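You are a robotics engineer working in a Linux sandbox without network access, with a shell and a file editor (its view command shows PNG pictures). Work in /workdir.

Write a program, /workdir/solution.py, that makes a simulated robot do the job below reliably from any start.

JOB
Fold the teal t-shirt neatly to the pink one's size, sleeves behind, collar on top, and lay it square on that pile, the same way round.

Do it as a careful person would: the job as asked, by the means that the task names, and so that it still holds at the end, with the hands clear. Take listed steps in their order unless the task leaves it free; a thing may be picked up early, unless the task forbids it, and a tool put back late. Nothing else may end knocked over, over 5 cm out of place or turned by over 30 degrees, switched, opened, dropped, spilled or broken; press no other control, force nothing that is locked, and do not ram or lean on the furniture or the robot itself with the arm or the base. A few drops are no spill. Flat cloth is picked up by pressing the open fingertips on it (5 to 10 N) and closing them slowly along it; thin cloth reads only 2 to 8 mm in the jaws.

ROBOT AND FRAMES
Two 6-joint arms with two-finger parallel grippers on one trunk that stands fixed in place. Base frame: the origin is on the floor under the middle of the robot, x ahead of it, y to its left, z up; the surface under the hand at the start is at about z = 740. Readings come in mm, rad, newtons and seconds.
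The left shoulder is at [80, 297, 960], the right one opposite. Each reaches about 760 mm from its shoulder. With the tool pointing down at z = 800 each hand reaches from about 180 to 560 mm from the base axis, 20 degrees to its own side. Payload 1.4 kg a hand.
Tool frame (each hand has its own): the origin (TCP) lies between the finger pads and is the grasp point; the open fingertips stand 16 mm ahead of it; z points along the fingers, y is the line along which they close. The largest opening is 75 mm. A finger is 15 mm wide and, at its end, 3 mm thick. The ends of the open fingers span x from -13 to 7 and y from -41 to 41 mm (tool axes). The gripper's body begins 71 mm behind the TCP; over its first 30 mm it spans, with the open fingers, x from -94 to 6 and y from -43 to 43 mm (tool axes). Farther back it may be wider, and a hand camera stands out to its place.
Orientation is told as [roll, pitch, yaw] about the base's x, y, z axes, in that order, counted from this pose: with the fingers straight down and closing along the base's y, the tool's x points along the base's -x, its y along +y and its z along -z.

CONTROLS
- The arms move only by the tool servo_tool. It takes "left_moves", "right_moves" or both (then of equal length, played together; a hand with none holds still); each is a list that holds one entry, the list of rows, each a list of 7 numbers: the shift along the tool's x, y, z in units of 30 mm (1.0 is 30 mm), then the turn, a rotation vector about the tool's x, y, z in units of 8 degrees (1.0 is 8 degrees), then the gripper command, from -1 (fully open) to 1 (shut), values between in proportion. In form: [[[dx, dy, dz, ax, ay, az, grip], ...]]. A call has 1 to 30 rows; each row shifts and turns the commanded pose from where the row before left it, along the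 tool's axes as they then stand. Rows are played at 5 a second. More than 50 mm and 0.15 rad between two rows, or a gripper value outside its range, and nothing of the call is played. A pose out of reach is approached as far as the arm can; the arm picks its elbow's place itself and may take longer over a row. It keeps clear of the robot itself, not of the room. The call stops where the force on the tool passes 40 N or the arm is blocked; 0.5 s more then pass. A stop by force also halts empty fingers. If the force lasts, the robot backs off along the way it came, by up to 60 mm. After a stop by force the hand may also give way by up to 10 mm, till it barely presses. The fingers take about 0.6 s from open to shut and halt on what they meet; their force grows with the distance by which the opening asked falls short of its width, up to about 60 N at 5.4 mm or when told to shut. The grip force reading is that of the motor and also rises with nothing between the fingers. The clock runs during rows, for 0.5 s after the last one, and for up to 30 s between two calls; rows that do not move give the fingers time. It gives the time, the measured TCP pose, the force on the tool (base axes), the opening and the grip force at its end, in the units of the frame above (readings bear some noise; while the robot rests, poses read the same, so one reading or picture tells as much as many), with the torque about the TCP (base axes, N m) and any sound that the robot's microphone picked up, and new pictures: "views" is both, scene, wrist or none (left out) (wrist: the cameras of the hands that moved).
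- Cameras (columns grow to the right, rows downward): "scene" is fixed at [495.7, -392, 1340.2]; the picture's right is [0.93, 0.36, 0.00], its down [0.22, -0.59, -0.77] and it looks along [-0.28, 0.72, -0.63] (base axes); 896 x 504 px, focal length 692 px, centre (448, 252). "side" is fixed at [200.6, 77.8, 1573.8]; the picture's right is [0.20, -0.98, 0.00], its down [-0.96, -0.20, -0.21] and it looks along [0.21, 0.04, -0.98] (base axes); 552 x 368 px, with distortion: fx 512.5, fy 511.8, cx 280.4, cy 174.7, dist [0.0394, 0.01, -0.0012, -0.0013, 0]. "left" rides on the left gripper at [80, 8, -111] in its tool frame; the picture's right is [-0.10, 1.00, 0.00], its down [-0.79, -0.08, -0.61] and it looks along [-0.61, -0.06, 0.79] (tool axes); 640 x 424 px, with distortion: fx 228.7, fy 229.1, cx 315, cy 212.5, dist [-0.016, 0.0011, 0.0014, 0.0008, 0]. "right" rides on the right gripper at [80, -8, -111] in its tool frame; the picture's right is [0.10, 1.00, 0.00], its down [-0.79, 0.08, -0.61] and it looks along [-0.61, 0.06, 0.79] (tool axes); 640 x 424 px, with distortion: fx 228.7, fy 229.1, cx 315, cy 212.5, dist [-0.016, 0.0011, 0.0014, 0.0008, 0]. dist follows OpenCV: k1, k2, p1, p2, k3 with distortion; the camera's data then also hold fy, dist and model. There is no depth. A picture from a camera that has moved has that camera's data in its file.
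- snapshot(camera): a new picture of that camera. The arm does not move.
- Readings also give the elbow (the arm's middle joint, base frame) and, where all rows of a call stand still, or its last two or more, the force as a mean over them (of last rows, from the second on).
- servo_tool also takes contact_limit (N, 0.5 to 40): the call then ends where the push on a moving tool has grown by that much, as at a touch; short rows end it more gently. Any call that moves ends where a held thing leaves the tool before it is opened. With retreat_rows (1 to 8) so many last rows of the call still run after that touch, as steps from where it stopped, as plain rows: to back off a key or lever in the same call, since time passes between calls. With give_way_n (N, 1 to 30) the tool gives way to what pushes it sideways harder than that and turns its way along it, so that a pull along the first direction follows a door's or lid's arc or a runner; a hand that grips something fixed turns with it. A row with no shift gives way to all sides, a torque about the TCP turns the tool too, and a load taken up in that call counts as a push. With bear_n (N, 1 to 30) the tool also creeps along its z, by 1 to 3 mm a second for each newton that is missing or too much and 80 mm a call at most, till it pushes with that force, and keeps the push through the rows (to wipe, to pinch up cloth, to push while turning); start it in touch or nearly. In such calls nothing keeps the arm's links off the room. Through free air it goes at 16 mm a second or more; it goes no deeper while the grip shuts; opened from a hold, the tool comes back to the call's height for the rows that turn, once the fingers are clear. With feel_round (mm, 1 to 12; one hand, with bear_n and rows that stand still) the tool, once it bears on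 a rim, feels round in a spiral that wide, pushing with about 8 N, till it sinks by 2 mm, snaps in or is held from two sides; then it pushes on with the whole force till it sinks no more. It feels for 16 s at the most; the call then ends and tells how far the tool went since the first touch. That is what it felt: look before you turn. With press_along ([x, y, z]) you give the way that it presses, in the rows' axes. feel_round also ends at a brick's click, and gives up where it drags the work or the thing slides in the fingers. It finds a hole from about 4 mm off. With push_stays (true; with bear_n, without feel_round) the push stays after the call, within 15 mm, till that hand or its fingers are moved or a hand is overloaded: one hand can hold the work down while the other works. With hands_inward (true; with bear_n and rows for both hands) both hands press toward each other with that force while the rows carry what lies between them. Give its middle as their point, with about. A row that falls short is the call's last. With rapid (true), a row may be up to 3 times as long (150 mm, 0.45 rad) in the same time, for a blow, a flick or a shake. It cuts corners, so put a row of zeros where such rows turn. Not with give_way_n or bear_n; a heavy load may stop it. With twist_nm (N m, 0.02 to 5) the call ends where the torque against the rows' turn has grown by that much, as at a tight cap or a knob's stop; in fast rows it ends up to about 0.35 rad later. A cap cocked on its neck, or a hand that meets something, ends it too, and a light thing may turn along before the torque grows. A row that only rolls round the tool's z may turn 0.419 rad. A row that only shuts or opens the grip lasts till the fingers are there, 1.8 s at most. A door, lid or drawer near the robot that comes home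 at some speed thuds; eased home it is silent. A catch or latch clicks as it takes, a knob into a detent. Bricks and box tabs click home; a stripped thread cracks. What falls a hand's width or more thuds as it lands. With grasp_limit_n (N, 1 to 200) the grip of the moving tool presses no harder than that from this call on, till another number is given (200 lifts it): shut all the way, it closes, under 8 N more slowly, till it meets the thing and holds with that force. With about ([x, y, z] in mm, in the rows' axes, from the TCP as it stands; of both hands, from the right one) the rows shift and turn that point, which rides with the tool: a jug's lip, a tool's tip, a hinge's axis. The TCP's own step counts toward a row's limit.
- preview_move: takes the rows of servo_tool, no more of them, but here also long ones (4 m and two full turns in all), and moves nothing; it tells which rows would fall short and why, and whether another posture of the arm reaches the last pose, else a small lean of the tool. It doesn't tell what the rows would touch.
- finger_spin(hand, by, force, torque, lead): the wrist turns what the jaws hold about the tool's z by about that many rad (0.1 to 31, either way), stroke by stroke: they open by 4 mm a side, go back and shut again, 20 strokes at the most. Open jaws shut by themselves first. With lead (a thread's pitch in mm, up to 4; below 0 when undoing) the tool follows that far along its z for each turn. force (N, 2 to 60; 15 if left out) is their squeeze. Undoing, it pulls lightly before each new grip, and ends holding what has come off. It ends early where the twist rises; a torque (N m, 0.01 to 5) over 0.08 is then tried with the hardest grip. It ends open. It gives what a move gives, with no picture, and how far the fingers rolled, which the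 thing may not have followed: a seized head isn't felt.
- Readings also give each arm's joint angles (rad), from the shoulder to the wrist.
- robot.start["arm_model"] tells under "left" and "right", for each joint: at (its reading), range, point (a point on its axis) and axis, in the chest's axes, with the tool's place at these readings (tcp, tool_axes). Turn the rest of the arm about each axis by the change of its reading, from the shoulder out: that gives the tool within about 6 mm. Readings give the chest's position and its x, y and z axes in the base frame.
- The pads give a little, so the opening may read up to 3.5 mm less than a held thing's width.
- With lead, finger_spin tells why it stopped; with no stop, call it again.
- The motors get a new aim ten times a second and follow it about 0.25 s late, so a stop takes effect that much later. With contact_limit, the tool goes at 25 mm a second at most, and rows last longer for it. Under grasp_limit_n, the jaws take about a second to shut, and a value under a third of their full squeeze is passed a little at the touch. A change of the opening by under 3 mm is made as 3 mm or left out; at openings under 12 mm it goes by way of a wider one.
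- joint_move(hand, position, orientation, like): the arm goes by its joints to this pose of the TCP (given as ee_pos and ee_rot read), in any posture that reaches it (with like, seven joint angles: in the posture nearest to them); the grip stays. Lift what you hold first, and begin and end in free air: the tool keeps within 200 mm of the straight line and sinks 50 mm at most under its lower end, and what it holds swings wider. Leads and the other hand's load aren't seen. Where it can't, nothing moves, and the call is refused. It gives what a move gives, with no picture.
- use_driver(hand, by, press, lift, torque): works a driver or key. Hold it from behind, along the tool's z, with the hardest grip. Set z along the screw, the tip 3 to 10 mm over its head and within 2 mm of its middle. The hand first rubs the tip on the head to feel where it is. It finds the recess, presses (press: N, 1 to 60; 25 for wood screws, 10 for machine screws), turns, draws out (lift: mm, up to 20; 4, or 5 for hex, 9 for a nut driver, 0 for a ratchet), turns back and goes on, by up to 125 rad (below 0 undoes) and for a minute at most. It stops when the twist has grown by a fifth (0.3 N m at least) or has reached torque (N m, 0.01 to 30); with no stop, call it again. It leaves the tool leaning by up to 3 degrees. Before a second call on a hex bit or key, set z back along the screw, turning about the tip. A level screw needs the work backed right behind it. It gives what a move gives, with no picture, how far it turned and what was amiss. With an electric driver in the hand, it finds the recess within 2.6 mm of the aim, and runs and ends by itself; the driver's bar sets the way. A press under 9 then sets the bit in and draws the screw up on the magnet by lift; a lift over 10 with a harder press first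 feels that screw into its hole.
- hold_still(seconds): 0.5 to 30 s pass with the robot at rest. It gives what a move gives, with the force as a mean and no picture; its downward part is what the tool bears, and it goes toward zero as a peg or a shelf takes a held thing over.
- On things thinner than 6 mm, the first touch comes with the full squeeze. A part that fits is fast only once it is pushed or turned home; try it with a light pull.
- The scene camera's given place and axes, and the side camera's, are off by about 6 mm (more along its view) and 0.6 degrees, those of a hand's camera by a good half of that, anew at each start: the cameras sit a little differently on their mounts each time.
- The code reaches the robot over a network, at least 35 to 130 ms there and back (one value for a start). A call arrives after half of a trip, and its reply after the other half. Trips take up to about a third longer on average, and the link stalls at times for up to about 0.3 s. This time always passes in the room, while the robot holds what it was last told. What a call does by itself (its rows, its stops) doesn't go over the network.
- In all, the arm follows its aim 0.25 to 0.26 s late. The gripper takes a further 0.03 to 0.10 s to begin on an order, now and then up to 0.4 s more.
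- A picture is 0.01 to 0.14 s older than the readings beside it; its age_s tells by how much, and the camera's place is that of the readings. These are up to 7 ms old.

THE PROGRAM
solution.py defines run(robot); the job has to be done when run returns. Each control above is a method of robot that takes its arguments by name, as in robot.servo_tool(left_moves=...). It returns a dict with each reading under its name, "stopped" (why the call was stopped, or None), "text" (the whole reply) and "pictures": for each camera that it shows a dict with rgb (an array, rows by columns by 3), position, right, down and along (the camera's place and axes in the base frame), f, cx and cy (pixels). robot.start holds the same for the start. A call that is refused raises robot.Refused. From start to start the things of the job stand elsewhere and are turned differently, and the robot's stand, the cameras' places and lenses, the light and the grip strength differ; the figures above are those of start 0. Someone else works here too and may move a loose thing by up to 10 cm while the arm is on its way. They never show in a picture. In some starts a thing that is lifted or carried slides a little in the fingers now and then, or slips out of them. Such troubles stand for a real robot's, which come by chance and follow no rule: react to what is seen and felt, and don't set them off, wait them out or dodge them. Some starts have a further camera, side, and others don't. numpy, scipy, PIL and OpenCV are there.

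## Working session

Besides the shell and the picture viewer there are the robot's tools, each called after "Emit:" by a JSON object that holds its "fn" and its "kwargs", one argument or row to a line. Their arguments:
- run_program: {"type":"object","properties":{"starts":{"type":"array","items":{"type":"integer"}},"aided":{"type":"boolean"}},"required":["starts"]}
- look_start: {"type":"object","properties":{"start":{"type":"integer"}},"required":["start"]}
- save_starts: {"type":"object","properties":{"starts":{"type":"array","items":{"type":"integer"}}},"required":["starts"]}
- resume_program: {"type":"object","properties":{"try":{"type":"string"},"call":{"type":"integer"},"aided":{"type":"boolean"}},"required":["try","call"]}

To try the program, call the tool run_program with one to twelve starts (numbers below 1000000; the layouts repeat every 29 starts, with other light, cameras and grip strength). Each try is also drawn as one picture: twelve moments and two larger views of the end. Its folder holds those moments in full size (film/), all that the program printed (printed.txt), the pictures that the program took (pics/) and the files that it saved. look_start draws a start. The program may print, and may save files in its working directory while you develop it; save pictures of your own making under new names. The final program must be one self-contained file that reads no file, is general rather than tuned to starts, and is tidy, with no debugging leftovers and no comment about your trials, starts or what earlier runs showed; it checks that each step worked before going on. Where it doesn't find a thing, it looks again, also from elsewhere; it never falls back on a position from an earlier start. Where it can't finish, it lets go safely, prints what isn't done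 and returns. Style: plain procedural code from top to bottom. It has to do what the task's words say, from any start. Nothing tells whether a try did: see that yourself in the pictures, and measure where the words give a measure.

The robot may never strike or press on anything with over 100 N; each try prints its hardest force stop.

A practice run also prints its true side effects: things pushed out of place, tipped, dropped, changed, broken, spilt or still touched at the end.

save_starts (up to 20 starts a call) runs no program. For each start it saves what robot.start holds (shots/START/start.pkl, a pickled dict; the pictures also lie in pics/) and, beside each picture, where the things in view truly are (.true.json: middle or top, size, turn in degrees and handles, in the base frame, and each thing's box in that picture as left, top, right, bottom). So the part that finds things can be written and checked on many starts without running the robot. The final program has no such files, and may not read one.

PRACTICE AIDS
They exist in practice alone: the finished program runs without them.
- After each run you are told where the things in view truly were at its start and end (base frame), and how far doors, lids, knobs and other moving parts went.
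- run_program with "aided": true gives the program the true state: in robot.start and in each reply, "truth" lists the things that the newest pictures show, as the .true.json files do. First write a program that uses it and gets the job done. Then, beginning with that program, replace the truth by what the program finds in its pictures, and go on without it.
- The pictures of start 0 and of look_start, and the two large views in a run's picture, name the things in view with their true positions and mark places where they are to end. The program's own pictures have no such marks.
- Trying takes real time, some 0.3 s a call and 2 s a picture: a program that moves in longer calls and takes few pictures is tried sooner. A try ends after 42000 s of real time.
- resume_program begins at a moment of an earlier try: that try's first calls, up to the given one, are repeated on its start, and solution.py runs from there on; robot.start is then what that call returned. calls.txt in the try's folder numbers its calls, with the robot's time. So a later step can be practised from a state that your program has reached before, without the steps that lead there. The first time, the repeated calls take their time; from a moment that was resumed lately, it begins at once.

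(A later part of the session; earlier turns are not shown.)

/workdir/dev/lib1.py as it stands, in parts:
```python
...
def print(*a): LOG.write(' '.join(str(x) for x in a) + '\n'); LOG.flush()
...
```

View /tmp/b.png

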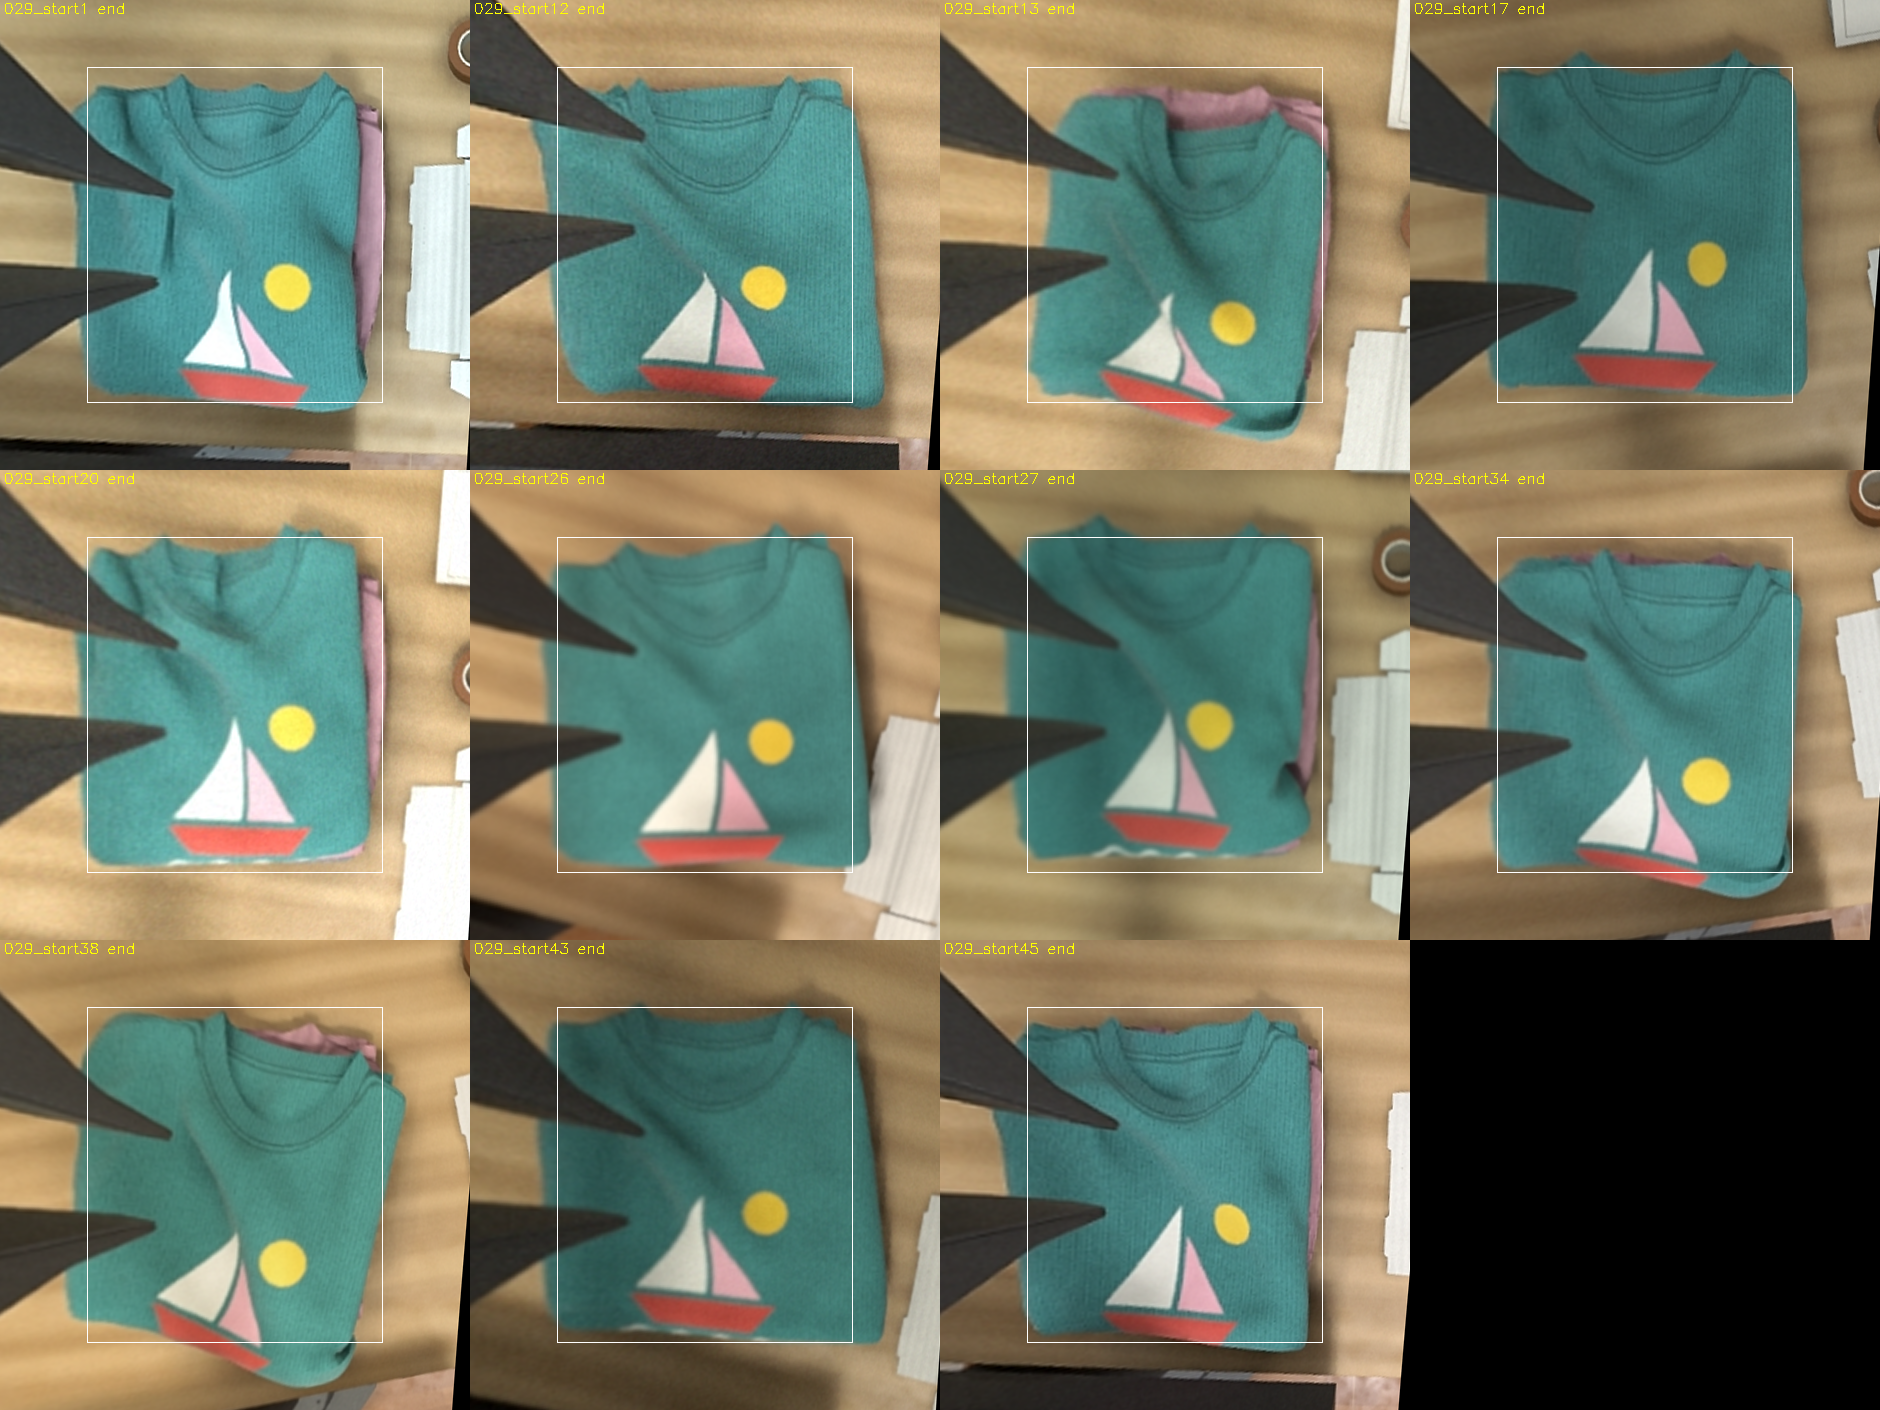

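View /tmp/a.png

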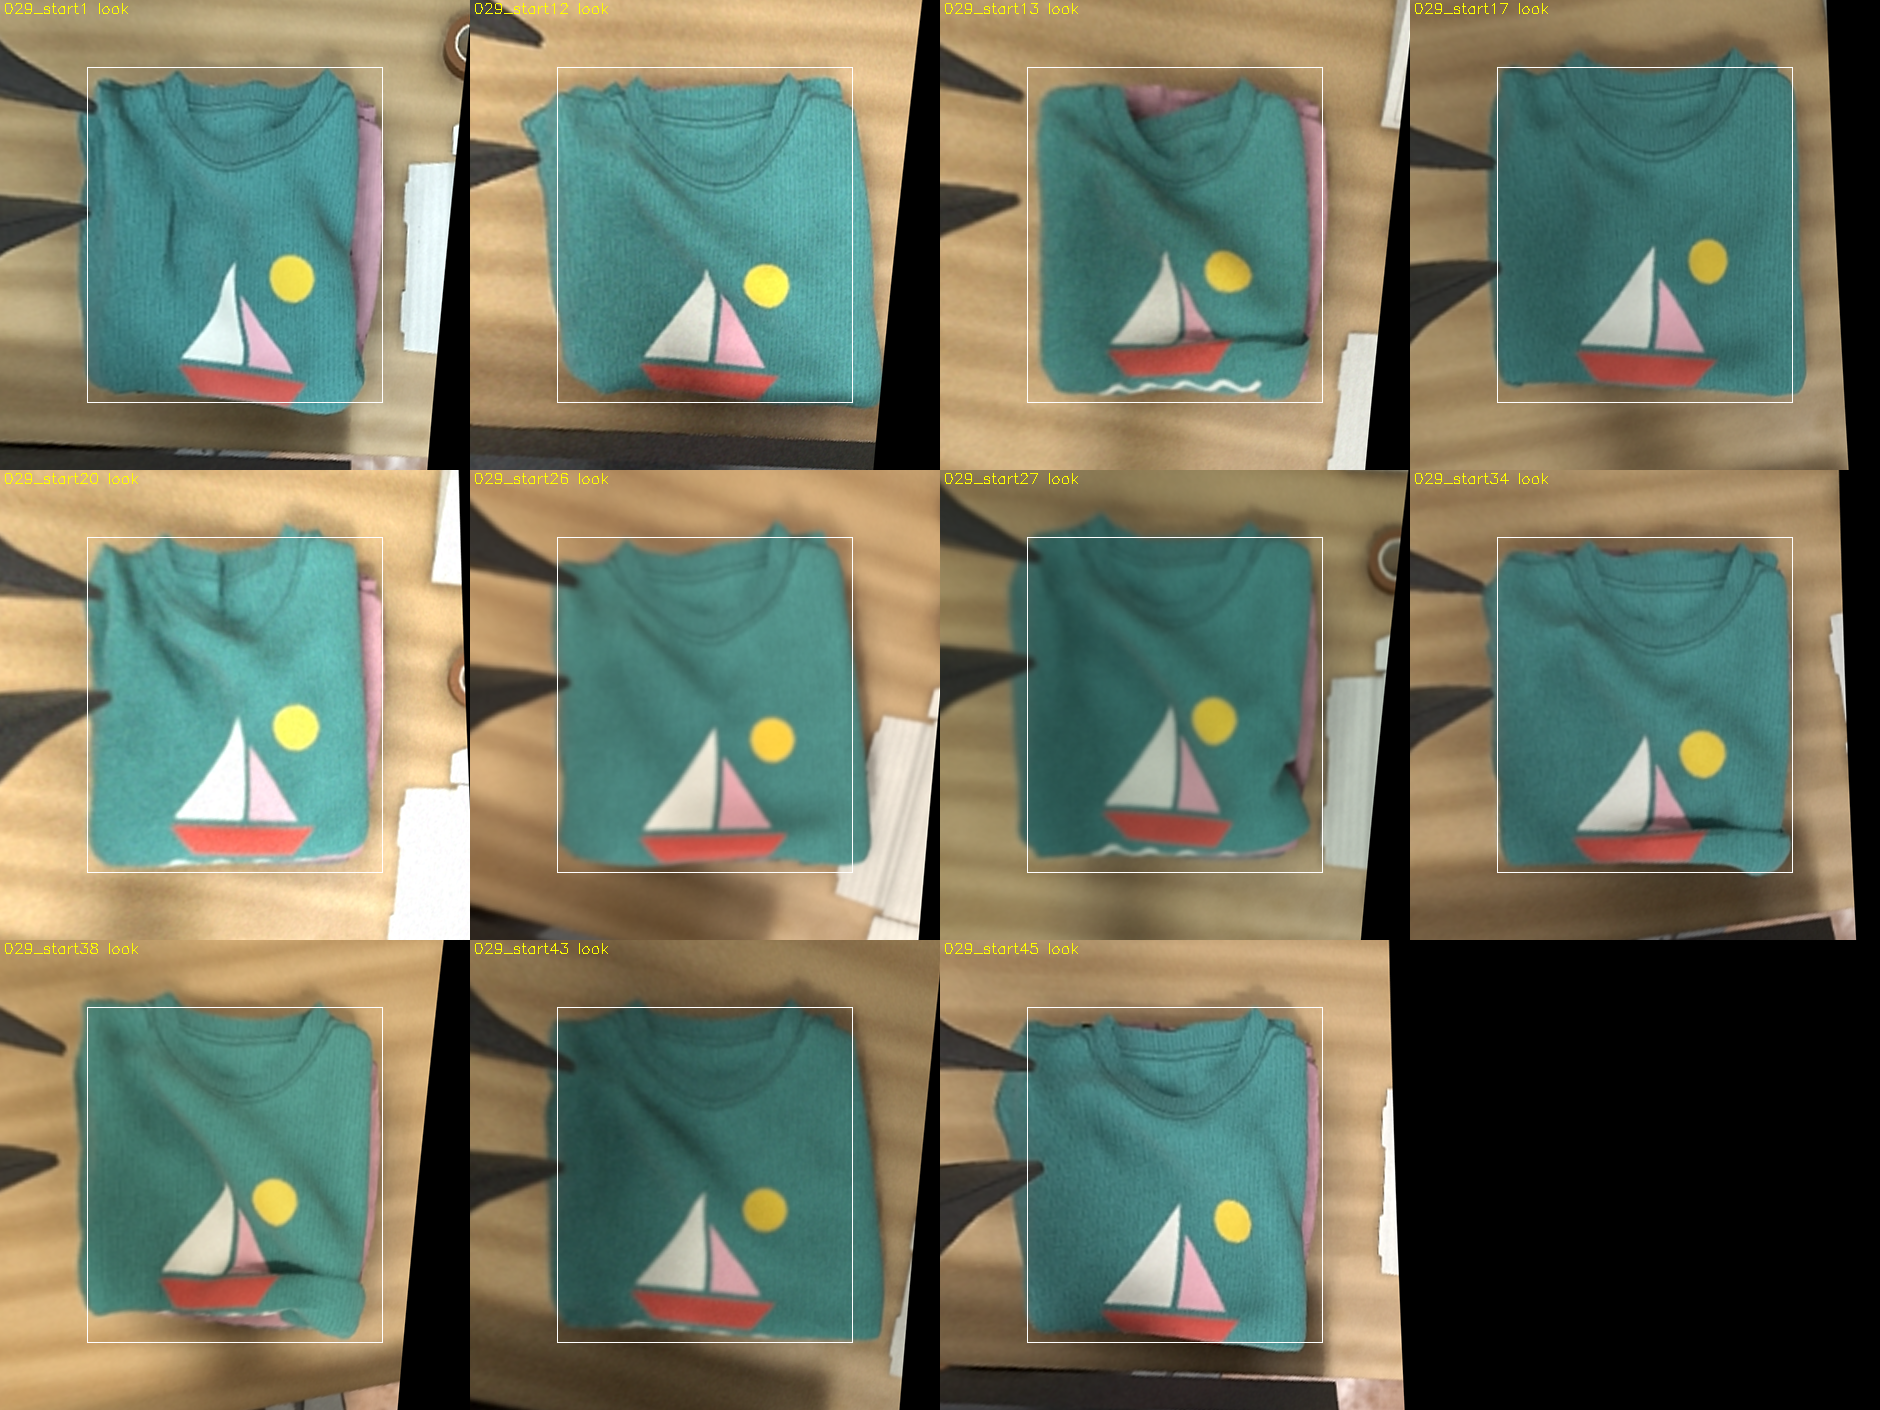

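```bash
cd /workdir; cat dev/x_multi.py; cat dev/multi.py; cat /tmp/q.py; ls runs | cut -c1-3 | uniq -c | tr '\n' ' '; grep -v 'learn_err\|calibrate' runs/029_start44/log.txt | cut -c1-220 | tail -45
```

```text
# ---- repeated lays (dev only)
def keys_for(frame, along, fold, S=66, az=None, way=None, up=0, lead=0, speed=110):
    def far_turn(v):
        x, y = place(frame, (along[LEFT], v)) - MOUNT[LEFT][:2]
        if az is not None: return (-8, frame[2] + az + 8, 90)
        inward = min(np.degrees(np.arccos(min(1 - (REACH - np.hypot(x, y)) / 300, 1))), 30)
        return (-inward / 2, np.degrees(np.arctan2(y, x)) + 90 - inward / 2, 90)
    def ok(v):
        if az is None: return np.linalg.norm(place(frame, (along[LEFT], v)) - MOUNT[LEFT][:2]) <= REACH
        tip, axes = as_read(RIG[0], LEFT, aim_at(place(frame, (along[LEFT], v)), PILE_TOP + 200, *far_turn(v)))
        return room(LEFT, tip, axes[None])[0] > 0.03
    while not ok(-S): S -= 2
    T = dict(high={LEFT: (-8, 0, 82), RIGHT: (frame[2] + 25, 52, -15)}, far={LEFT: far_turn(-S), RIGHT: (frame[2] + 18, 56, -4)},
             mid={LEFT: (frame[2] - 8, 0, 80), RIGHT: (frame[2] + 25, 38, -18)},
             back={LEFT: (frame[2] - 8, 0, 62), RIGHT: (frame[2] + 25, 22, -20)}, low={LEFT: (frame[2] - 8, -5, 40), RIGHT: (frame[2] + 25, 12, -10)})
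    log('    S', S, 'az %.0f' % (sum(far_turn(-S)[:2]) - frame[2]))
    keys = [{h: aim_at(place(frame, (along[h] + (k[3] if len(k) > 3 else 0), k[0])), PILE_TOP + k[1] + (up if h == LEFT and k[2] in ('high', 'far') else 0) * 1 - (up if h == RIGHT and k[2] in ('high', 'far') else 0), *T[k[2]][h]) for h in HANDS} for k in way(S)]
    end = [{h: aim_at(place(frame, (along[h], fold - SHORT[h] - dv)), PILE_TOP + z, *T['low'][h]) for h in HANDS} for dv, z in ((15, 35), (0, 18))]
    return keys + end, max(i for i, k in enumerate(way(S)) if k[2] == 'far') + 1, T, speed
H0 = [(93, 400, 'high'), (93, 388, 'high'), (85, 365, 'high')]
def slant(S, chord=258): return np.sqrt(chord ** 2 - (S - 25) ** 2)
BIG = lambda S: H0 + [(-20, 287, 'high'), (-S, slant(S), 'far'), (-S, 200, 'far'), (18, 93, 'back')]
WAYS = dict(
    A=dict(way=lambda S: H0 + [(-25, 292, 'high'), (-S, 299 - S, 'far'), (-S, 196, 'far'), (18, 93, 'back')]),
    B=dict(S=115, way=BIG),
    C=dict(S=115, way=lambda S: H0 + [(-20, 287, 'high'), (-S, slant(S), 'far'), (-S, 215, 'far'), (-45, 190, 'mid'), (20, 140, 'back'), (62, 80, 'back')]),
    D=dict(S=115, way=lambda S: [(150, 400, 'high'), (150, 370, 'high'), (60, slant(S, 250) + 15, 'high'), (10, slant(S, 250), 'high'), (-S, slant(S, 250), 'far'), (-S, 200, 'far'), (18, 93, 'back')]),
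    E=dict(S=80, az=-12, way=lambda S: [(113, 400, 'high'), (113, 388, 'high'), (105, 365, 'high'), (5, 280, 'high'), (-S, slant(S + 25), 'far'), (-S, 196, 'far'), (18, 93, 'back')]),
    F=dict(S=115, way=lambda S: [k + (10,) for k in H0] + [(-20, 287, 'high', 10), (-S, slant(S), 'far', -8), (-S, 200, 'far', -15), (18, 93, 'back', -8)]),
    G=dict(S=115, way=BIG, speed=230),
    H=dict(S=115, way=lambda S: H0 + [(-20, 287, 'high'), (-S, slant(S), 'far'), (-S, 165, 'far'), (0, 85, 'back')]),
    L=dict(S=115, way=BIG, up=8),
    M=dict(S=115, way=BIG, up=-8))
ORDER = 'BACDEFGHLM'
def lay_on_pile(rig, spans, pile, fold):
    frame = pile['frame']
    along = {h: -pile['length'] / 2 + AHEAD + spans[h] - SIDE[h] * STRETCH / 2 for h in HANDS}
    start, end = dict(rig['aim']), lay_keys(frame, along, fold)[0]
    def between(way, turned, z):
        return {h: np.r_[start[h][:2] + way * (end[h] - start[h])[:2], z, start[h][3:] + turned * (end[h] - start[h])[3:]] for h in HANDS}
    glide(rig, [between(0.05, 0.3, TABLE + 170), between(0.2, 0.8, TABLE + 350), between(0.45, 0.8, PILE_TOP + 400)], 125)
    def shoot(name):
        for cam in rig['cast']:
            if cam != RIGHT and not os.environ.get('DRY'):
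                r = rig['robot'].snapshot(camera=cam); p = r['pictures'][cam]
                cv2.imwrite('m_%s_%s.png' % (name, cam), p['rgb'][..., ::-1]); pickle.dump({k: v for k, v in p.items() if k != 'rgb'}, open('m_%s_%s.pkl' % (name, cam), 'wb'))
                if cam == LEFT: true_teal(r)
    for i, name in enumerate(ORDER):
        log('  LAY', name)
        keys, cut, T, speed = keys_for(frame, along, fold, **WAYS[name])
        glide(rig, keys[:1], 160); shoot('%d%s_hang' % (i, name))
        glide(rig, keys[1:cut], speed, watch=False); shoot('%d%s_swing' % (i, name))
        glide(rig, keys[cut:], speed, watch=False); shoot('%d%s_end' % (i, name))
        if i < len(ORDER) - 1:
            glide(rig, [{h: aim_at(place(frame, (along[h], v)), PILE_TOP + z, *T[t][h]) for h in HANDS} for v, z, t in ((70, 90, 'back'), (20, 230, 'high'), (70, 400, 'high'))], 200)
    let_go(rig, HANDS, 22 * heading(frame[2] + 90))
SHOW = ()
import sys; sys.path.insert(0,'/workdir/dev')
from fin import *
def mload(p):
    c=pickle.load(open(p[:-4]+'.pkl','rb')); c={k:(np.array(v) if isinstance(v,list) else v) for k,v in c.items()}; c['rgb']=cv2.imread(p)[...,::-1]; return c
def crop(p,f,size=190,box=(-170,60,-160,70),z=800):
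    c=mload(p); a=np.radians(f[2]); U,V=np.meshgrid(np.linspace(box[1],box[0],size),np.linspace(box[3],box[2],size),indexing='ij')
    X=f[0]+U*np.cos(a)-V*np.sin(a); Y=f[1]+U*np.sin(a)+V*np.cos(a)
    uv=project(c,np.stack([X,Y,np.full_like(X,z)],-1)).astype(np.float32)
    im=np.ascontiguousarray(cv2.remap(np.ascontiguousarray(c['rgb']),uv[...,0],uv[...,1],cv2.INTER_CUBIC)[:,:,::-1]); return im
if __name__=='__main__':
    names=sys.argv[3]; rows=[]; what=sys.argv[4]
    for s in sys.argv[2].split(','):
        d=f'/workdir/runs/{sys.argv[1]}_start{s}'; f=frame_of(d); row=[]
        for n in names:
            cam='side' if s in ('9','26','8') else 'scene'
            if what=='end':
                p=glob.glob(f'{d}/m_?{n}_end_{cam}.png')[0]; im=crop(p,f)
            else:
                p=glob.glob(f'{d}/m_?{n}_{what}_left.png')[0]; im=cv2.resize(cv2.imread(p)[40:400,280:640],(190,190),interpolation=cv2.INTER_AREA)
            g=im[...,1][(im[...,2].astype(int)*1.4<im[...,1])]; im=(im*(150/max(np.percentile(g,80),1) if len(g)>100 else 1)).clip(0,255).astype(np.uint8)
            cv2.putText(im,s+' '+p.split('m_')[-1][:2],(3,13),0,0.45,(0,255,255),1); row.append(im)
        rows.append(np.hstack(row))
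    cv2.imwrite('/tmp/a.png',np.vstack(rows))
import sys; sys.path.insert(0,'/workdir/dev')
from off import *
ims=[]
for s in sys.argv[2].split(','):
    d=f'/workdir/runs/{sys.argv[1]}_start{s}'; pics=sorted(glob.glob(d+'/pics/*.png')); n=lambda p:p.split('/')[-1][:3]
    tri=[p[:-9] for p in pics if p.endswith('_left.png') and sum(n(q)==n(p) for q in pics)==3]
    for p in (tri[-3]+'_left.png',tri[-2]+'_left.png'):
        im=cv2.imread(p)[40:400,280:640]; im=(255*(im/max(np.percentile(im,90),1)*0.8).clip(0,1)**0.75).astype(np.uint8); im=cv2.resize(im,(318,318),interpolation=cv2.INTER_AREA); cv2.putText(im,s,(4,18),0,0.7,(0,255,255),2); ims.append(im)
tiles(ims,6,'/tmp/a.png')
      1 002       1 004       3 005       5 006       4 007      12 008      12 009      12 010      12 011      12 012      12 013      12 014       8 015      12 016      12 017      12 018      12 019      12 020       1 021       1 022       1 023       1 024       1 025       1 026       1 027       1 028      12 029  71 take_side/pinch/bear       t=121.5 r [491.5 203.4 749.7] [ 18. -46.  10.] F [1. 1. 6.] w 2.6 6.2 
 72 take_side/pinch/set_fingers t=122.5 r [491.4 203.3 749.5] [ 18. -46.  10.] F [2. 0. 5.] w 2.6 6.3 
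 73 take_side/pinch/shift      t=123.9 r [473.5 181.9 750.7] [  6. -32.  20.] F [-0. -1. -0.] w 1.4 55.9 
 74 take_side/pinch            t=125.1 r [485.3 200.7 756.5] [ 10. -37.  17.] F [-4. -6. -0.] w 1.4 55.6 
 75 take_side/pinch/set_fingers t=126.6 r [485.5 200.9 756.4] [ 10. -37.  17.] F [-0. -0.  0.] w 22.4 0.1 
 76 take_side/pinch/shift      t=128.2 r [486.2 199.4 843. ] [ 11. -39.  16.] F [ 6.  8. -1.] w 22.4 0.1 
 77 take_side                  t=129.4 r [489.5 160.7 852.4] [  6. -34.  19.] F [ 7.  9. -0.] w 22.4 0.0 
    match take_side frame [524.4 108.6   7.2] moved [2.3 4.9 2.4] lean [-0. -0.  0.] met 0.64 470
  grips {'right': array([478.9, 212.8,  24.7,  28. ])}
 80 take_side/pinch            t=131.1 r [483.5 209.3 791.1] [ 12. -39.  15.] F [4. 4. 0.] w 42.3 0.1 
    stirred [0, 0, 0]
 82 take_side/pinch            t=132.4 r [480.1 208.8 754.6] [ 11. -38.  16.] F [1. 1. 2.] w 42.3 0.0 
 83 take_side/pinch/bear       t=134.6 r [484.4 213.4 752.6] [ 14. -42.  14.] F [2. 1. 3.] w 42.3 0.1 
 84 take_side/pinch/bear       t=137.3 r [483.5 207.9 749.5] [ 18. -46.  10.] F [2. 2. 6.] w 1.9 46.0 
 85 take_side/pinch/set_fingers t=138.3 r [483.5 207.9 749.3] [ 18. -46.  10.] F [1. 1. 5.] w 1.9 45.9 
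 86 take_side/pinch/shift      t=139.7 r [470.6 187.  750.1] [  6. -32.  19.] F [-1. -1.  0.] w 1.9 46.2 
 87 take_side/pinch            t=140.9 r [473.6 201.7 754.7] [  9. -36.  17.] F [ 6.  8. -1.] w 1.9 46.2 
 88 take_side/pinch/set_fingers t=142.0 r [472.6 202.  753.8] [  9. -36.  17.] F [ 1.  1. -0.] w 21.8 0.0 
 89 take_side/pinch/shift      t=143.6 r [475.5 200.8 845.9] [ 11. -39.  16.] F [3. 4. 0.] w 21.8 0.0 
 90 take_side                  t=144.9 r [479.  167.2 852.8] [  6. -34.  18.] F [4. 6. 0.] w 21.8 0.1 
    match take_side frame [519.4 103.6   9.9] moved [-5.  -5.1  2.8] lean [-0. -0.  0.] met 0.55 478
  grips {'right': array([464. , 207.8,  24.7,  28. ])}
 93 take_side/pinch            t=146.6 r [465.  204.4 786.1] [  9. -36.  17.] F [-4. -5.  1.] w 41.8 0.0 
    stirred [0, 0, 0]
 95 take_side/pinch            t=147.9 r [467.3 204.3 761.7] [  9. -36.  18.] F [ 0. -1.  2.] w 41.8 0.1 
 96 take_side/pinch/bear       t=150.0 r [469.  204.5 751.2] [ 10. -38.  17.] F [1. 1. 4.] w 41.8 0.0 
 97 take_side/pinch/bear       t=152.1 r [468.1 202.2 750.5] [ 12. -40.  15.] F [1. 1. 6.] w 22.3 0.1 
   !! right hand out of reach, approached as far as the arm can: row 5 (row 5: the arm would meet the robot's body; short by 0.0 mm and 0.0 rad)
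 98 take_side/pinch/set_fingers t=157.9 r [467.5 202.4 749.8] [ 12. -40.  14.] F [-0. -2.  5.] w 3.7 5.5 
 99 take_side/pinch/shift      t=159.2 r [456.4 187.6 760. ] [  5. -32.  19.] F [-1. -2. -2.] w 2.4 55.9 
100 take_side/pinch            t=160.4 r [467.3 204.6 770.5] [  9. -36.  17.] F [-4. -6.  0.] w 2.4 55.2 
101 take_side/pinch/set_fingers t=161.6 r [467.9 205.8 771.2] [  9. -36.  17.] F [-0.  0.  1.] w 22.3 0.1 
102 take_side/pinch/shift      t=163.2 r [467.  202.3 850.2] [ 10. -38.  17.] F [-3. -2. -2.] w 22.3 0.1 
103 take_side                  t=164.4 r [466.  162.8 855.1] [  5. -32.  19.] F [6. 8. 1.] w 22.3 0.0 
    match take_side frame [514.2 122.5  11.7] moved [-5.2 18.9  1.8] lean [-0. -0.  0.] met 0.53 450
  grips {'right': array([448.8, 226.7,  24.7,  28. ])}
106 take_side/pinch            t=165.7 r [461.2 175.9 846.9] [  7. -33.  18.] F [ 1.  1. -1.] w 42.3 0.1 stopped in row 3 (left hand): the arm was blocked (arm near the other arm); the commanded pose is now the measured 
   !! right hand out of reach, approached as far as the arm can: row 3 (row 3: the arm would meet the other arm; short by 22.0 mm and 0.0 rad)
107 put_back                   t=166.7 l [299.1 108.5 774.3] [-56.  -5.   4.] F [-1. -1. -1.] w 3.7 55.9 
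108 put_back/let_go/set_fingers t=167.8 l [299.  108.5 774.2] [-56.  -4.   4.] F [-1.  0.  1.] w 21.8 0.0 
108 put_back/let_go/set_fingers t=167.8 r [462.2 175.  847.6] [  7. -33.  18.] F [ 0.  0. -0.] w 22.3 0.0 
109 put_back/let_go/shift      t=169.3 l [298.3 108.2 844.3] [-56.  -4.   4.] F [-0. -1. -1.] w 21.8 0.0 
109 put_back/let_go/shift      t=169.3 r [464.8 170.6 914.1] [  9. -36.  17.] F [-5. -6. -2.] w 22.3 0.0 
110 draw_back                  t=171.8 r [ 282.7  -97.1 1002.1] [ 5. -1.  5.] F [2. 3. 2.] w 22.3 0.1 
111 draw_back                  t=174.2 l [ 306.8  151.3 1003.2] [-0. -2. -8.] F [-2.  2. -3.] w 21.8 0.0 
```

```bash
cd /workdir; grep -v 'learn_err\|calibrate' runs/029_start44/log.txt | cut -c1-200 | sed -n '/take_middle/,$p' | head -52; ls runs/029_start44/pics | tr '\n' ' '; grep '= calibrate' runs/029_start44/log.txt runs/020_start44/log.txt | cut -c1-400
```

```text
 35 take_middle                t=57.1 l [443.6 337.8 872.3] [  1.   0. -76.] F [-5.  0. -1.] w 21.9 0.0 
 35 take_middle                t=57.1 r [444.9  23.8 869.4] [ 0. -9. 57.] F [-2. -2.  0.] w 22.4 0.0 
    match take_middle frame [184.3 185.4  -0.7] moved [-3.6  2.1 -0.4] lean [-0.5 -0.  -0.8] met 1.00 978
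    match take_middle frame [187.  182.4  -0.1] moved [-0.9 -1.   0.2] lean [-0.   0.1 -3.4] met 1.00 1062
  grips {'left': array([443.2, 337.3, -80.7,   0. ]), 'right': array([443.8,  27.1,  69.9,   5. ])}
 39 take_middle/pinch          t=59.0 l [445.2 335.5 782.2] [  2.   0. -76.] F [-4.  0.  2.] w 42.0 0.1 
 39 take_middle/pinch          t=59.0 r [445.   28.6 783. ] [ 2. -4. 66.] F [-6. -5.  1.] w 42.5 0.1 
    stirred [0, 0, 0]
 41 take_middle/pinch          t=60.3 l [442.8 337.  755. ] [  1.   0. -77.] F [-1.  0.  1.] w 42.0 0.0 
 41 take_middle/pinch          t=60.3 r [441.8  28.9 756.2] [ 2. -2. 66.] F [-2. -2.  2.] w 42.5 0.1 
 42 take_middle/pinch/bear     t=62.5 l [443.  336.6 738. ] [  1.   0. -77.] F [-1. -0.  6.] w 42.0 0.0 
 43 take_middle/pinch/bear     t=64.6 r [442.3  26.3 742. ] [ 2. -3. 66.] F [6. 6. 4.] w 42.5 0.1 
 44 take_middle/pinch/bear     t=68.4 l [444.6 339.4 738. ] [  3.   1. -76.] F [ 3. -2.  7.] w 3.2 55.7 
 45 take_middle/pinch/bear     t=73.9 r [444.3  30.2 741.3] [ 1. -4. 66.] F [1. 2. 8.] w 3.2 56.1 
 46 take_middle/pinch/set_fingers t=74.9 l [444.7 339.  737.4] [  3.   1. -76.] F [ 1. -0.  8.] w 3.2 55.9 
 46 take_middle/pinch/set_fingers t=74.9 r [444.3  30.2 741.2] [ 1. -4. 66.] F [1. 1. 8.] w 3.2 56.1 
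 47 take_middle/pinch/shift    t=76.3 l [434.5 336.3 769.5] [ -0.   0. -77.] F [-0. -0. -2.] w 3.2 56.4 
 47 take_middle/pinch/shift    t=76.3 r [438.7  25.5 761.3] [ 3. -1. 66.] F [ 1.  2. -0.] w 3.2 56.0 
 48 halve                      t=80.1 l [ 565.7  170.9 1027.3] [ 20. -16. -80.] F [ 2. -2.  3.] w 3.1 56.3 
 48 halve                      t=80.1 r [ 567.  -150.6 1026.9] [-18. -20.  70.] F [-7. -1. -5.] w 3.2 56.2 
 49 halve                      t=84.4 l [310.9 165.8 754.8] [  2.  -7. -75.] F [ 1. -2.  3.] w 3.1 55.8 
 49 halve                      t=84.4 r [ 311.3 -148.5  755.6] [ 1. -4. 66.] F [1. 0. 0.] w 3.2 56.0 
 50 halve/let_go/set_fingers   t=90.2 l [307.5 168.5 754. ] [  2.  -6. -76.] F [-2.  0. -0.] w 22.1 0.0 
 50 halve/let_go/set_fingers   t=90.2 r [ 307.2 -151.9  753.7] [ 1. -4. 66.] F [1. 0. 0.] w 22.3 0.0 
 51 halve/let_go/shift         t=91.7 l [289.  172.4 821.6] [  0.  -4. -75.] F [-1.  1. -2.] w 22.1 0.1 
 51 halve/let_go/shift         t=91.7 r [ 290.  -154.6  818.2] [ 2. -1. 66.] F [ 1. -0. -1.] w 22.3 0.2 
 52 take_side/find_halved      t=94.5 l [ 285.1  127.7 1002.7] [ 0. -2. -8.] F [-2.  1. -1.] w 22.1 0.1 
 52 take_side/find_halved      t=94.5 r [ 329.3 -220.   983.2] [ 1.  3. 17.] F [-4. -0. -2.] w 22.3 0.1 
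  = search_print (array([ 33.3, -31.1,   6. ]), np.float32(0.94757533)) 
    match take_side/find_halved frame [296.8  29.1  -0.3] moved [ 3.  32.8 -6.3] lean [-0.  0.  0.] met 0.72 487
  = find_halved (array([296.6,  -3.8,  -0.3]), array([514.7,  19.5,   6. ])) 
  grips {'left': array([300.3, 108.1,  -8.3,   4. ])}
 55 take_side/pinch            t=97.0 l [300.9 107.8 781.5] [-1. -5. -4.] F [-0. -0.  1.] w 42.2 0.1 
    stirred [0, 0, 0]
 57 take_side/pinch            t=98.2 l [299.2 109.1 756. ] [-1. -5. -4.] F [-1.  0.  1.] w 42.2 0.0 
 58 take_side/pinch/bear       t=100.4 l [298.9 108.7 741.8] [-1. -6. -4.] F [0. 1. 7.] w 42.2 0.2 
 59 take_side/pinch/bear       t=105.2 l [298.8 111.1 741.8] [-1. -7. -4.] F [ 2. -1.  7.] w 4.1 55.7 
 60 take_side/pinch/set_fingers t=106.1 l [298.8 111.1 741.7] [-1. -7. -4.] F [ 1. -1.  8.] w 4.1 56.2 
 61 take_side/pinch/shift      t=107.3 l [290.6 117.6 778.4] [ 1. -4. -4.] F [ 1.  0. -1.] w 3.9 55.6 
 62 take_side                  t=109.6 l [301.7 107.6 776.8] [-55.  -5.   4.] F [0. 0. 1.] w 3.7 56.0 
 63 take_side                  t=111.8 r [466.4  19.3 906.7] [  2. -24.  21.] F [-6. -6. -2.] w 22.3 0.0 
 64 take_side                  t=113.2 r [468.9  97.8 850.4] [  1. -25.  21.] F [-5. -4. -0.] w 22.3 0.1 
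    match take_side frame [522.1 103.8   4.8] moved [14.5 64.9  2.8] lean [-0. -0. -0.] met 0.60 489
  grips {'right': array([486.6, 207.8,  24.7,  28. ])}
 67 take_side/pinch            t=115.3 r [490.9 204.1 780.5] [ 10. -39.  16.] F [-5. -7.  2.] w 42.2 0.0 
    stirred [0, 0, 0]
 69 take_side/pinch            t=116.6 r [490.6 204.4 760.9] [ 11. -39.  16.] F [-2. -4.  0.] w 42.2 0.1 
 70 take_side/pinch/bear       t=118.8 r [491.9 206.9 752.3] [ 13. -42.  14.] F [2. 1. 3.] w 42.2 0.0 
 71 take_side/pinch/bear       t=121.5 r [491.5 203.4 749.7] [ 18. -46.  10.] F [1. 1. 6.] w 2.6 6.2 
 72 take_side/pinch/set_fingers t=122.5 r [491.4 203.3 749.5] [ 18. -46.  10.] F [2. 0. 5.] w 2.6 6.3 
 73 take_side/pinch/shift      t=123.9 r [473.5 181.9 750.7] [  6. -32.  20.] F [-0. -1. -0.] w 1.4 55.9 
 74 take_side/pinch            t=125.1 r [485.3 200.7 756.5] [ 10. -37.  17.] F [-4. -6. -0.] w 1.4 55.6 
000_left.json 000_left.png 000_right.json 000_right.png 000_scene.json 000_scene.png 000_side.json 000_side.png 001_scene.json 001_scene.png 003_left.json 003_left.png 004_right.json 004_right.png 008_left.json 008_left.png 010_left.json 010_left.png 013_left.json 013_left.png 015_left.json 015_left.png 018_left.json 018_left.png 020_left.json 020_left.png 024_right.json 024_right.png 026_right.json 026_right.png 029_right.json 029_right.png 031_right.json 031_right.png 034_right.json 034_right.png 037_scene.json 037_scene.png 039_right.json 039_right.png 041_right.json 041_right.png 044_left.json 044_left.png 045_right.json 045_right.png 046_scene.json 046_scene.png 048_scene.json 048_scene.png 065_left.json 065_left.png 066_scene.json 066_scene.png 068_scene.json 068_scene.png 079_right.json 079_right.png 080_scene.json 080_scene.png 082_scene.json 082_scene.png 094_right.json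 094_right.png 095_scene.json 095_scene.png 097_scene.json 097_scene.png 108_right.json 108_right.png 109_scene.json 109_scene.png 111_scene.json 111_scene.png 122_right.json 122_right.png 123_scene.json 123_scene.png runs/029_start44/log.txt:  = calibrate [187.9 183.3  -0.3] {'left': array([ 0.5,  0.2,  0.3,  0.7,  0.7,  4.8, 16.2, -5.6, -1.6, -1.9,  0.3, -6.1]), 'right': array([-0.7, -0.2,  0.1, -3. ,  0.3, -4.5, -6.8,  5. , -2.3,  6.5, -2.8, -9.3])}
runs/020_start44/log.txt:  = calibrate [187.8 183.3  -0.3] {'left': array([ 0.4,  0.4,  0.2,  0.8,  0.6,  4.7, 15.7, -5.2, -1.4, -1.9,  0.1, -6.2]), 'right': array([-0.5, -0.4, -0.1, -2.6,  0.2, -4.5, -5.7,  4.5, -2. ,  5.5, -3.2, -7.3])}
```

```bash
cd /workdir; python3 - <<'E'
import cv2,numpy as np
d='runs/029_start44/pics/'
ims=[cv2.resize(cv2.imread(d+n),(900,596),interpolation=cv2.INTER_CUBIC) for n in ('065_left.png','079_right.png','066_scene.png','082_scene.png')]
cv2.imwrite('/tmp/a.png',np.vstack([np.hstack(ims[:2]),np.hstack(ims[2:])]))
E
for f in runs/029_start*/log.txt runs/020_start*/log.txt; do echo $f $(grep '= find_halved' $f | cut -c16-) $(grep 'match take_side frame' $f | cut -c26-85); done
```

```text
runs/029_start1/log.txt (array([292.1, -17.8, 2.7]), array([518.8, -2.1, 4. ])) [515.8 17. 0.8] moved [ 3.4 -0.6 0.8] lean [-0. -0. 0
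runs/029_start12/log.txt (array([295. , -18.8, 1.7]), array([517.1, -3.3, 4. ])) [525.5 16.5 0.9] moved [14.8 0.2 0.9] lean [-0. -0. 0
runs/029_start13/log.txt (array([298.1, 11.1, 1. ]), array([524.8, 22.8, 3. ])) [520.2 34.1 -2. ] moved [ 1.4 -8.4 -1. ] lean [-0. -0. 0
runs/029_start17/log.txt (array([280.4, -8.1, 0.1]), array([507.2, -4.2, 1. ])) [510.2 10.7 -1.9] moved [ 8.4 -5. 1.1] lean [-0. -0. 0
runs/029_start20/log.txt (array([287.7, -11.1, 1.8]), array([516.8, -3.1, 2. ])) [510.1 13.1 1.6] moved [-1. -3.6 3.6] lean [ 0. 0. -0
runs/029_start26/log.txt (array([300.6, -17. , 1.9]), array([516.5, 2.2, 5. ])) [515.9 9.4 0.6] moved [ 6.2 -12.3 -0.4] lean [-0. -0.
runs/029_start27/log.txt (array([291.5, -6.9, -3. ]), array([518.9, -15. , -2. ])) [523.6 -5.6 -6.2] moved [ 9. -10.8 -0.2] lean [ 0. 0.
runs/029_start34/log.txt (array([294.6, -17.2, 3.2]), array([516.5, 2.2, 5. ])) [523.8 15.7 3.2] moved [14.1 -5.9 2.2] lean [-0. -0. 0
runs/029_start38/log.txt (array([285.4, 8. , 0.9]), array([515. , 15.8, 2. ])) [509.2 36.4 -2.8] moved [-0.1 0.8 -0.8] lean [-0. -0. 0
runs/029_start43/log.txt (array([294.2, -5.3, 2.5]), array([523. , 6.7, 3. ])) [516.1 30.1 -1. ] moved [-0.9 3.7 -0. ] lean [-0. -0. 0
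runs/029_start44/log.txt (array([296.6, -3.8, -0.3]), array([514.7, 19.5, 6. ])) [522.1 103.8 4.8] moved [14.5 64.9 2.8] lean [-0. -0. -0 [524.4 108.6 7.2] moved [2.3 4.9 2.4] lean [-0. -0. 0.] [519.4 103.6 9.9] moved [-5. -5.1 2.8] lean [-0. -0. 0 [514.2 122.5 11.7] moved [-5.2 18.9 1.8] lean [-0. -0. 0
runs/029_start45/log.txt (array([291.9, -15.9, 2.7]), array([516.7, -0.2, 4. ])) [519.7 17.2 1.1] moved [ 9.5 -2.1 1.1] lean [-0. -0. 0
runs/020_start20/log.txt (array([288. , -16.6, 2.4]), array([516.9, -4.7, 3. ])) [514.5 5.5 1.2] moved [ 3.6 -9.6 2.2] lean [ 0. 0.
runs/020_start21/log.txt (array([296.2, -21.7, 3. ]), array([517.1, -6.2, 4. ])) [524.4 25.3 1.2] moved [13.7 11.9 1.2] lean [-0. -0. 0
runs/020_start27/log.txt (array([295.3, -21.7, 0. ]), array([517.1, -6.2, 4. ])) [523. -6.3 0.2] moved [ 12.3 -19.7 0.2] lean [ 0. 0.
runs/020_start28/log.txt (array([295.6, 13.8, 1.1]), array([524.7, 25.5, 3. ])) [515.1 44.1 -1.8] moved [-3.5 -1.2 -0.8] lean [ 0. 0.
runs/020_start29/log.txt (array([288.8, -21.9, 1.7]), array([517.1, -6.2, 4. ])) [514.4 7.1 0.5] moved [ 3.7 -6.3 0.5] lean [-0. -0. 0
runs/020_start32/log.txt (array([301.1, -3. , 1.5]), array([526.4, 12.6, 4. ])) [519.8 23.6 1.7] moved [-0.1 -8.6 1.7] lean [-0. -0. 0
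runs/020_start34/log.txt (array([294.7, -17.8, 4.2]), array([516.8, -2.2, 4. ])) [521.6 11. 3.4] moved [11.2 -6.3 3.4] lean [-0. -0. 0
runs/020_start35/log.txt (array([295.9, -0.7, 2.2]), array([520.1, 18.8, 5. ])) [516.9 29.3 -0.1] moved [ 3.5 -8.9 -1.1] lean [ 0. 0. -0
runs/020_start38/log.txt (array([286.6, 8.3, 1.2]), array([514.8, 20. , 3. ])) [511.6 32.9 -1.4] moved [ 2.8 -6.9 -0.4] lean [ 0. -0. -0
runs/020_start43/log.txt (array([293.3, -3.1, 0.9]), array([520.8, 8.6, 3. ])) [526. 20.8 -1.3] moved [11.2 -7.5 -0.3] lean [ 0. 0. -0
runs/020_start44/log.txt (array([297.7, -1.6, 2.2]), array([519.1, 13.9, 4. ])) [530.3 41.9 3. ] moved [17.6 8.4 3. ] lean [-0. -0. 0
runs/020_start45/log.txt (array([288. , -18.5, 2.3]), array([519. , -6.6, 3. ])) [515.1 11.7 -1.3] moved [ 2.2 -1.4 -0.3] lean [-0. -0. -0
```

View /tmp/a.png

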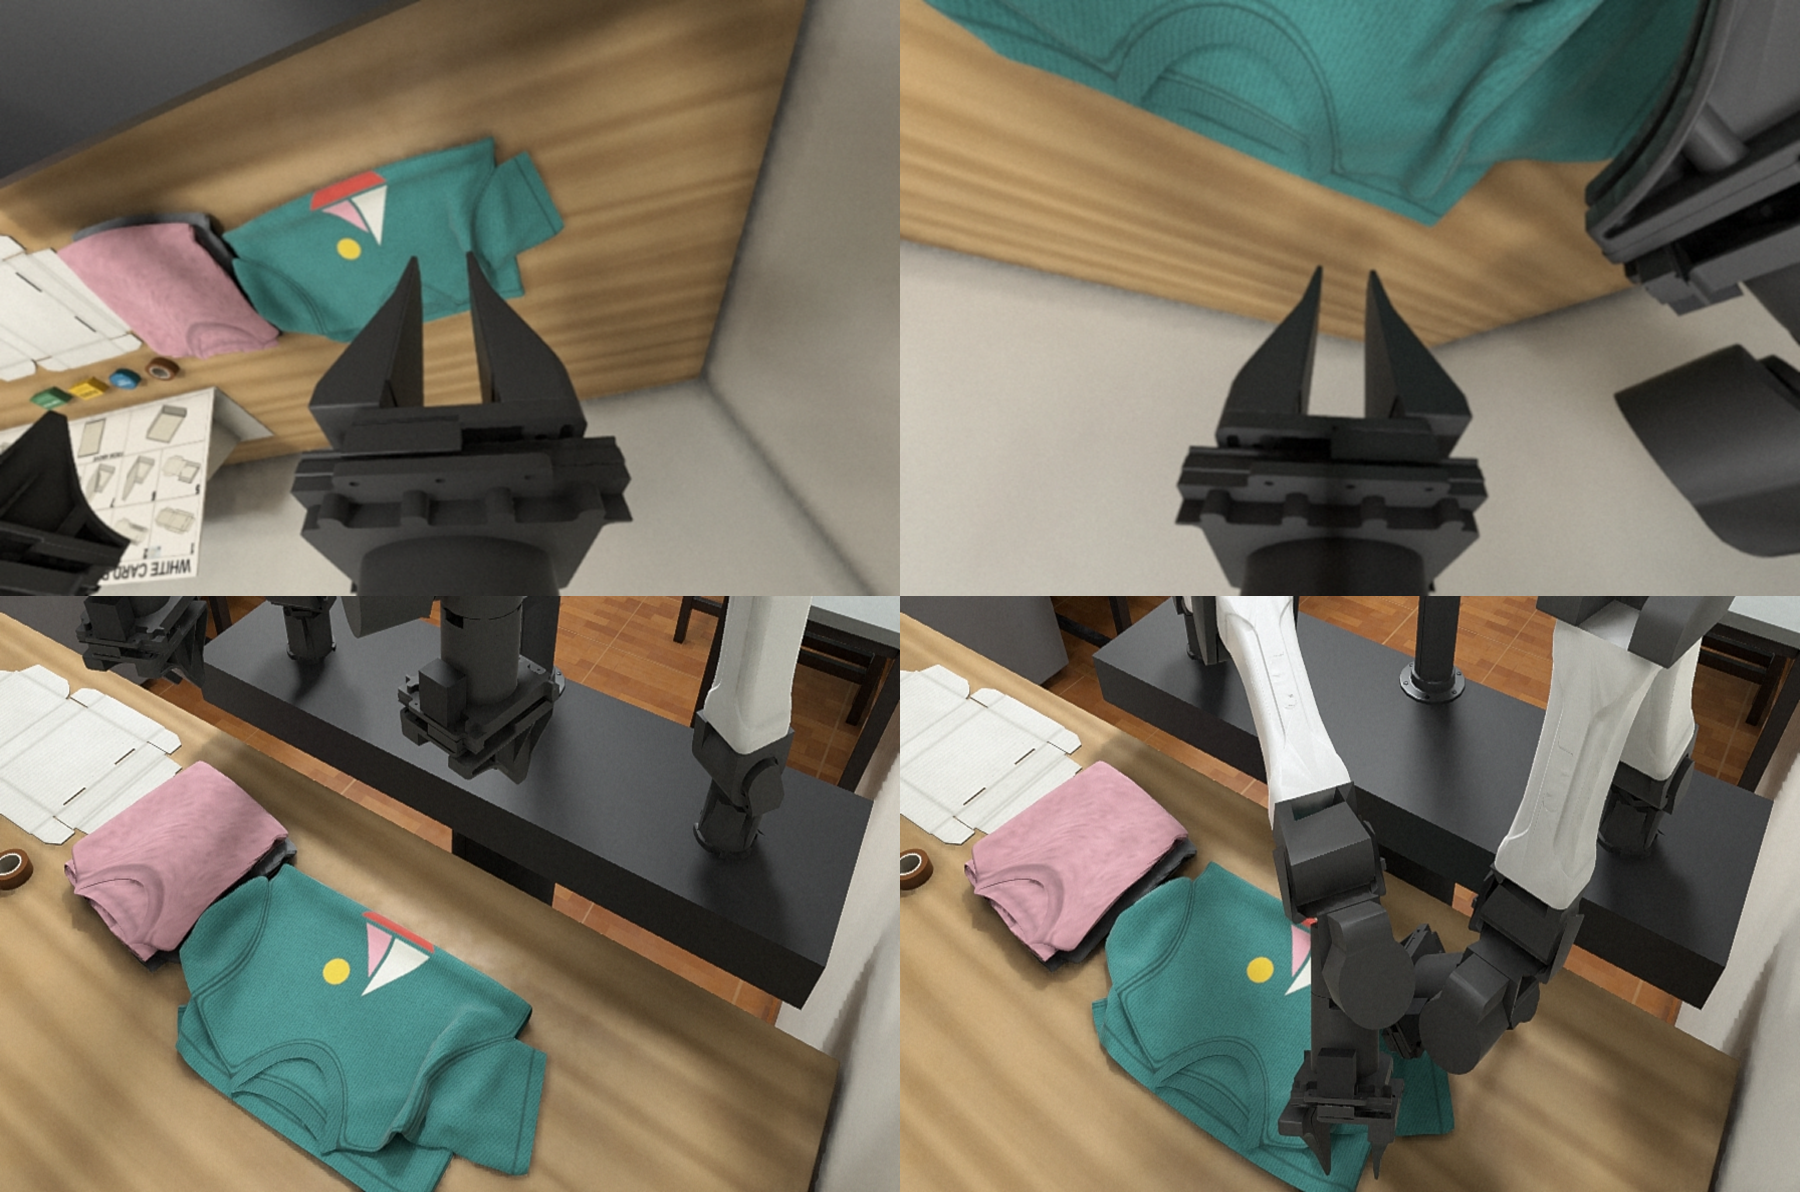

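```bash
cd /workdir; ls -d runs/019_*; python3 dev/multi.py 019 $(ls -d runs/019_* | sed 's/.*start//' | head -12 | tr '\n' ',' | sed 's/,$//') BACDEFGHLM end 2>&1 | tail -3; python3 -c "
import cv2; im=cv2.imread('/tmp/a.png'); print(im.shape); cv2.imwrite('/tmp/a.png',cv2.resize(im,None,fx=0.85,fy=0.85,interpolation=cv2.INTER_AREA))"
```

```text
runs/019_start18
runs/019_start21
runs/019_start24
runs/019_start26
runs/019_start27
runs/019_start28
runs/019_start34
runs/019_start35
runs/019_start38
runs/019_start44
runs/019_start48
runs/019_start9
(2280, 1900, 3)
```

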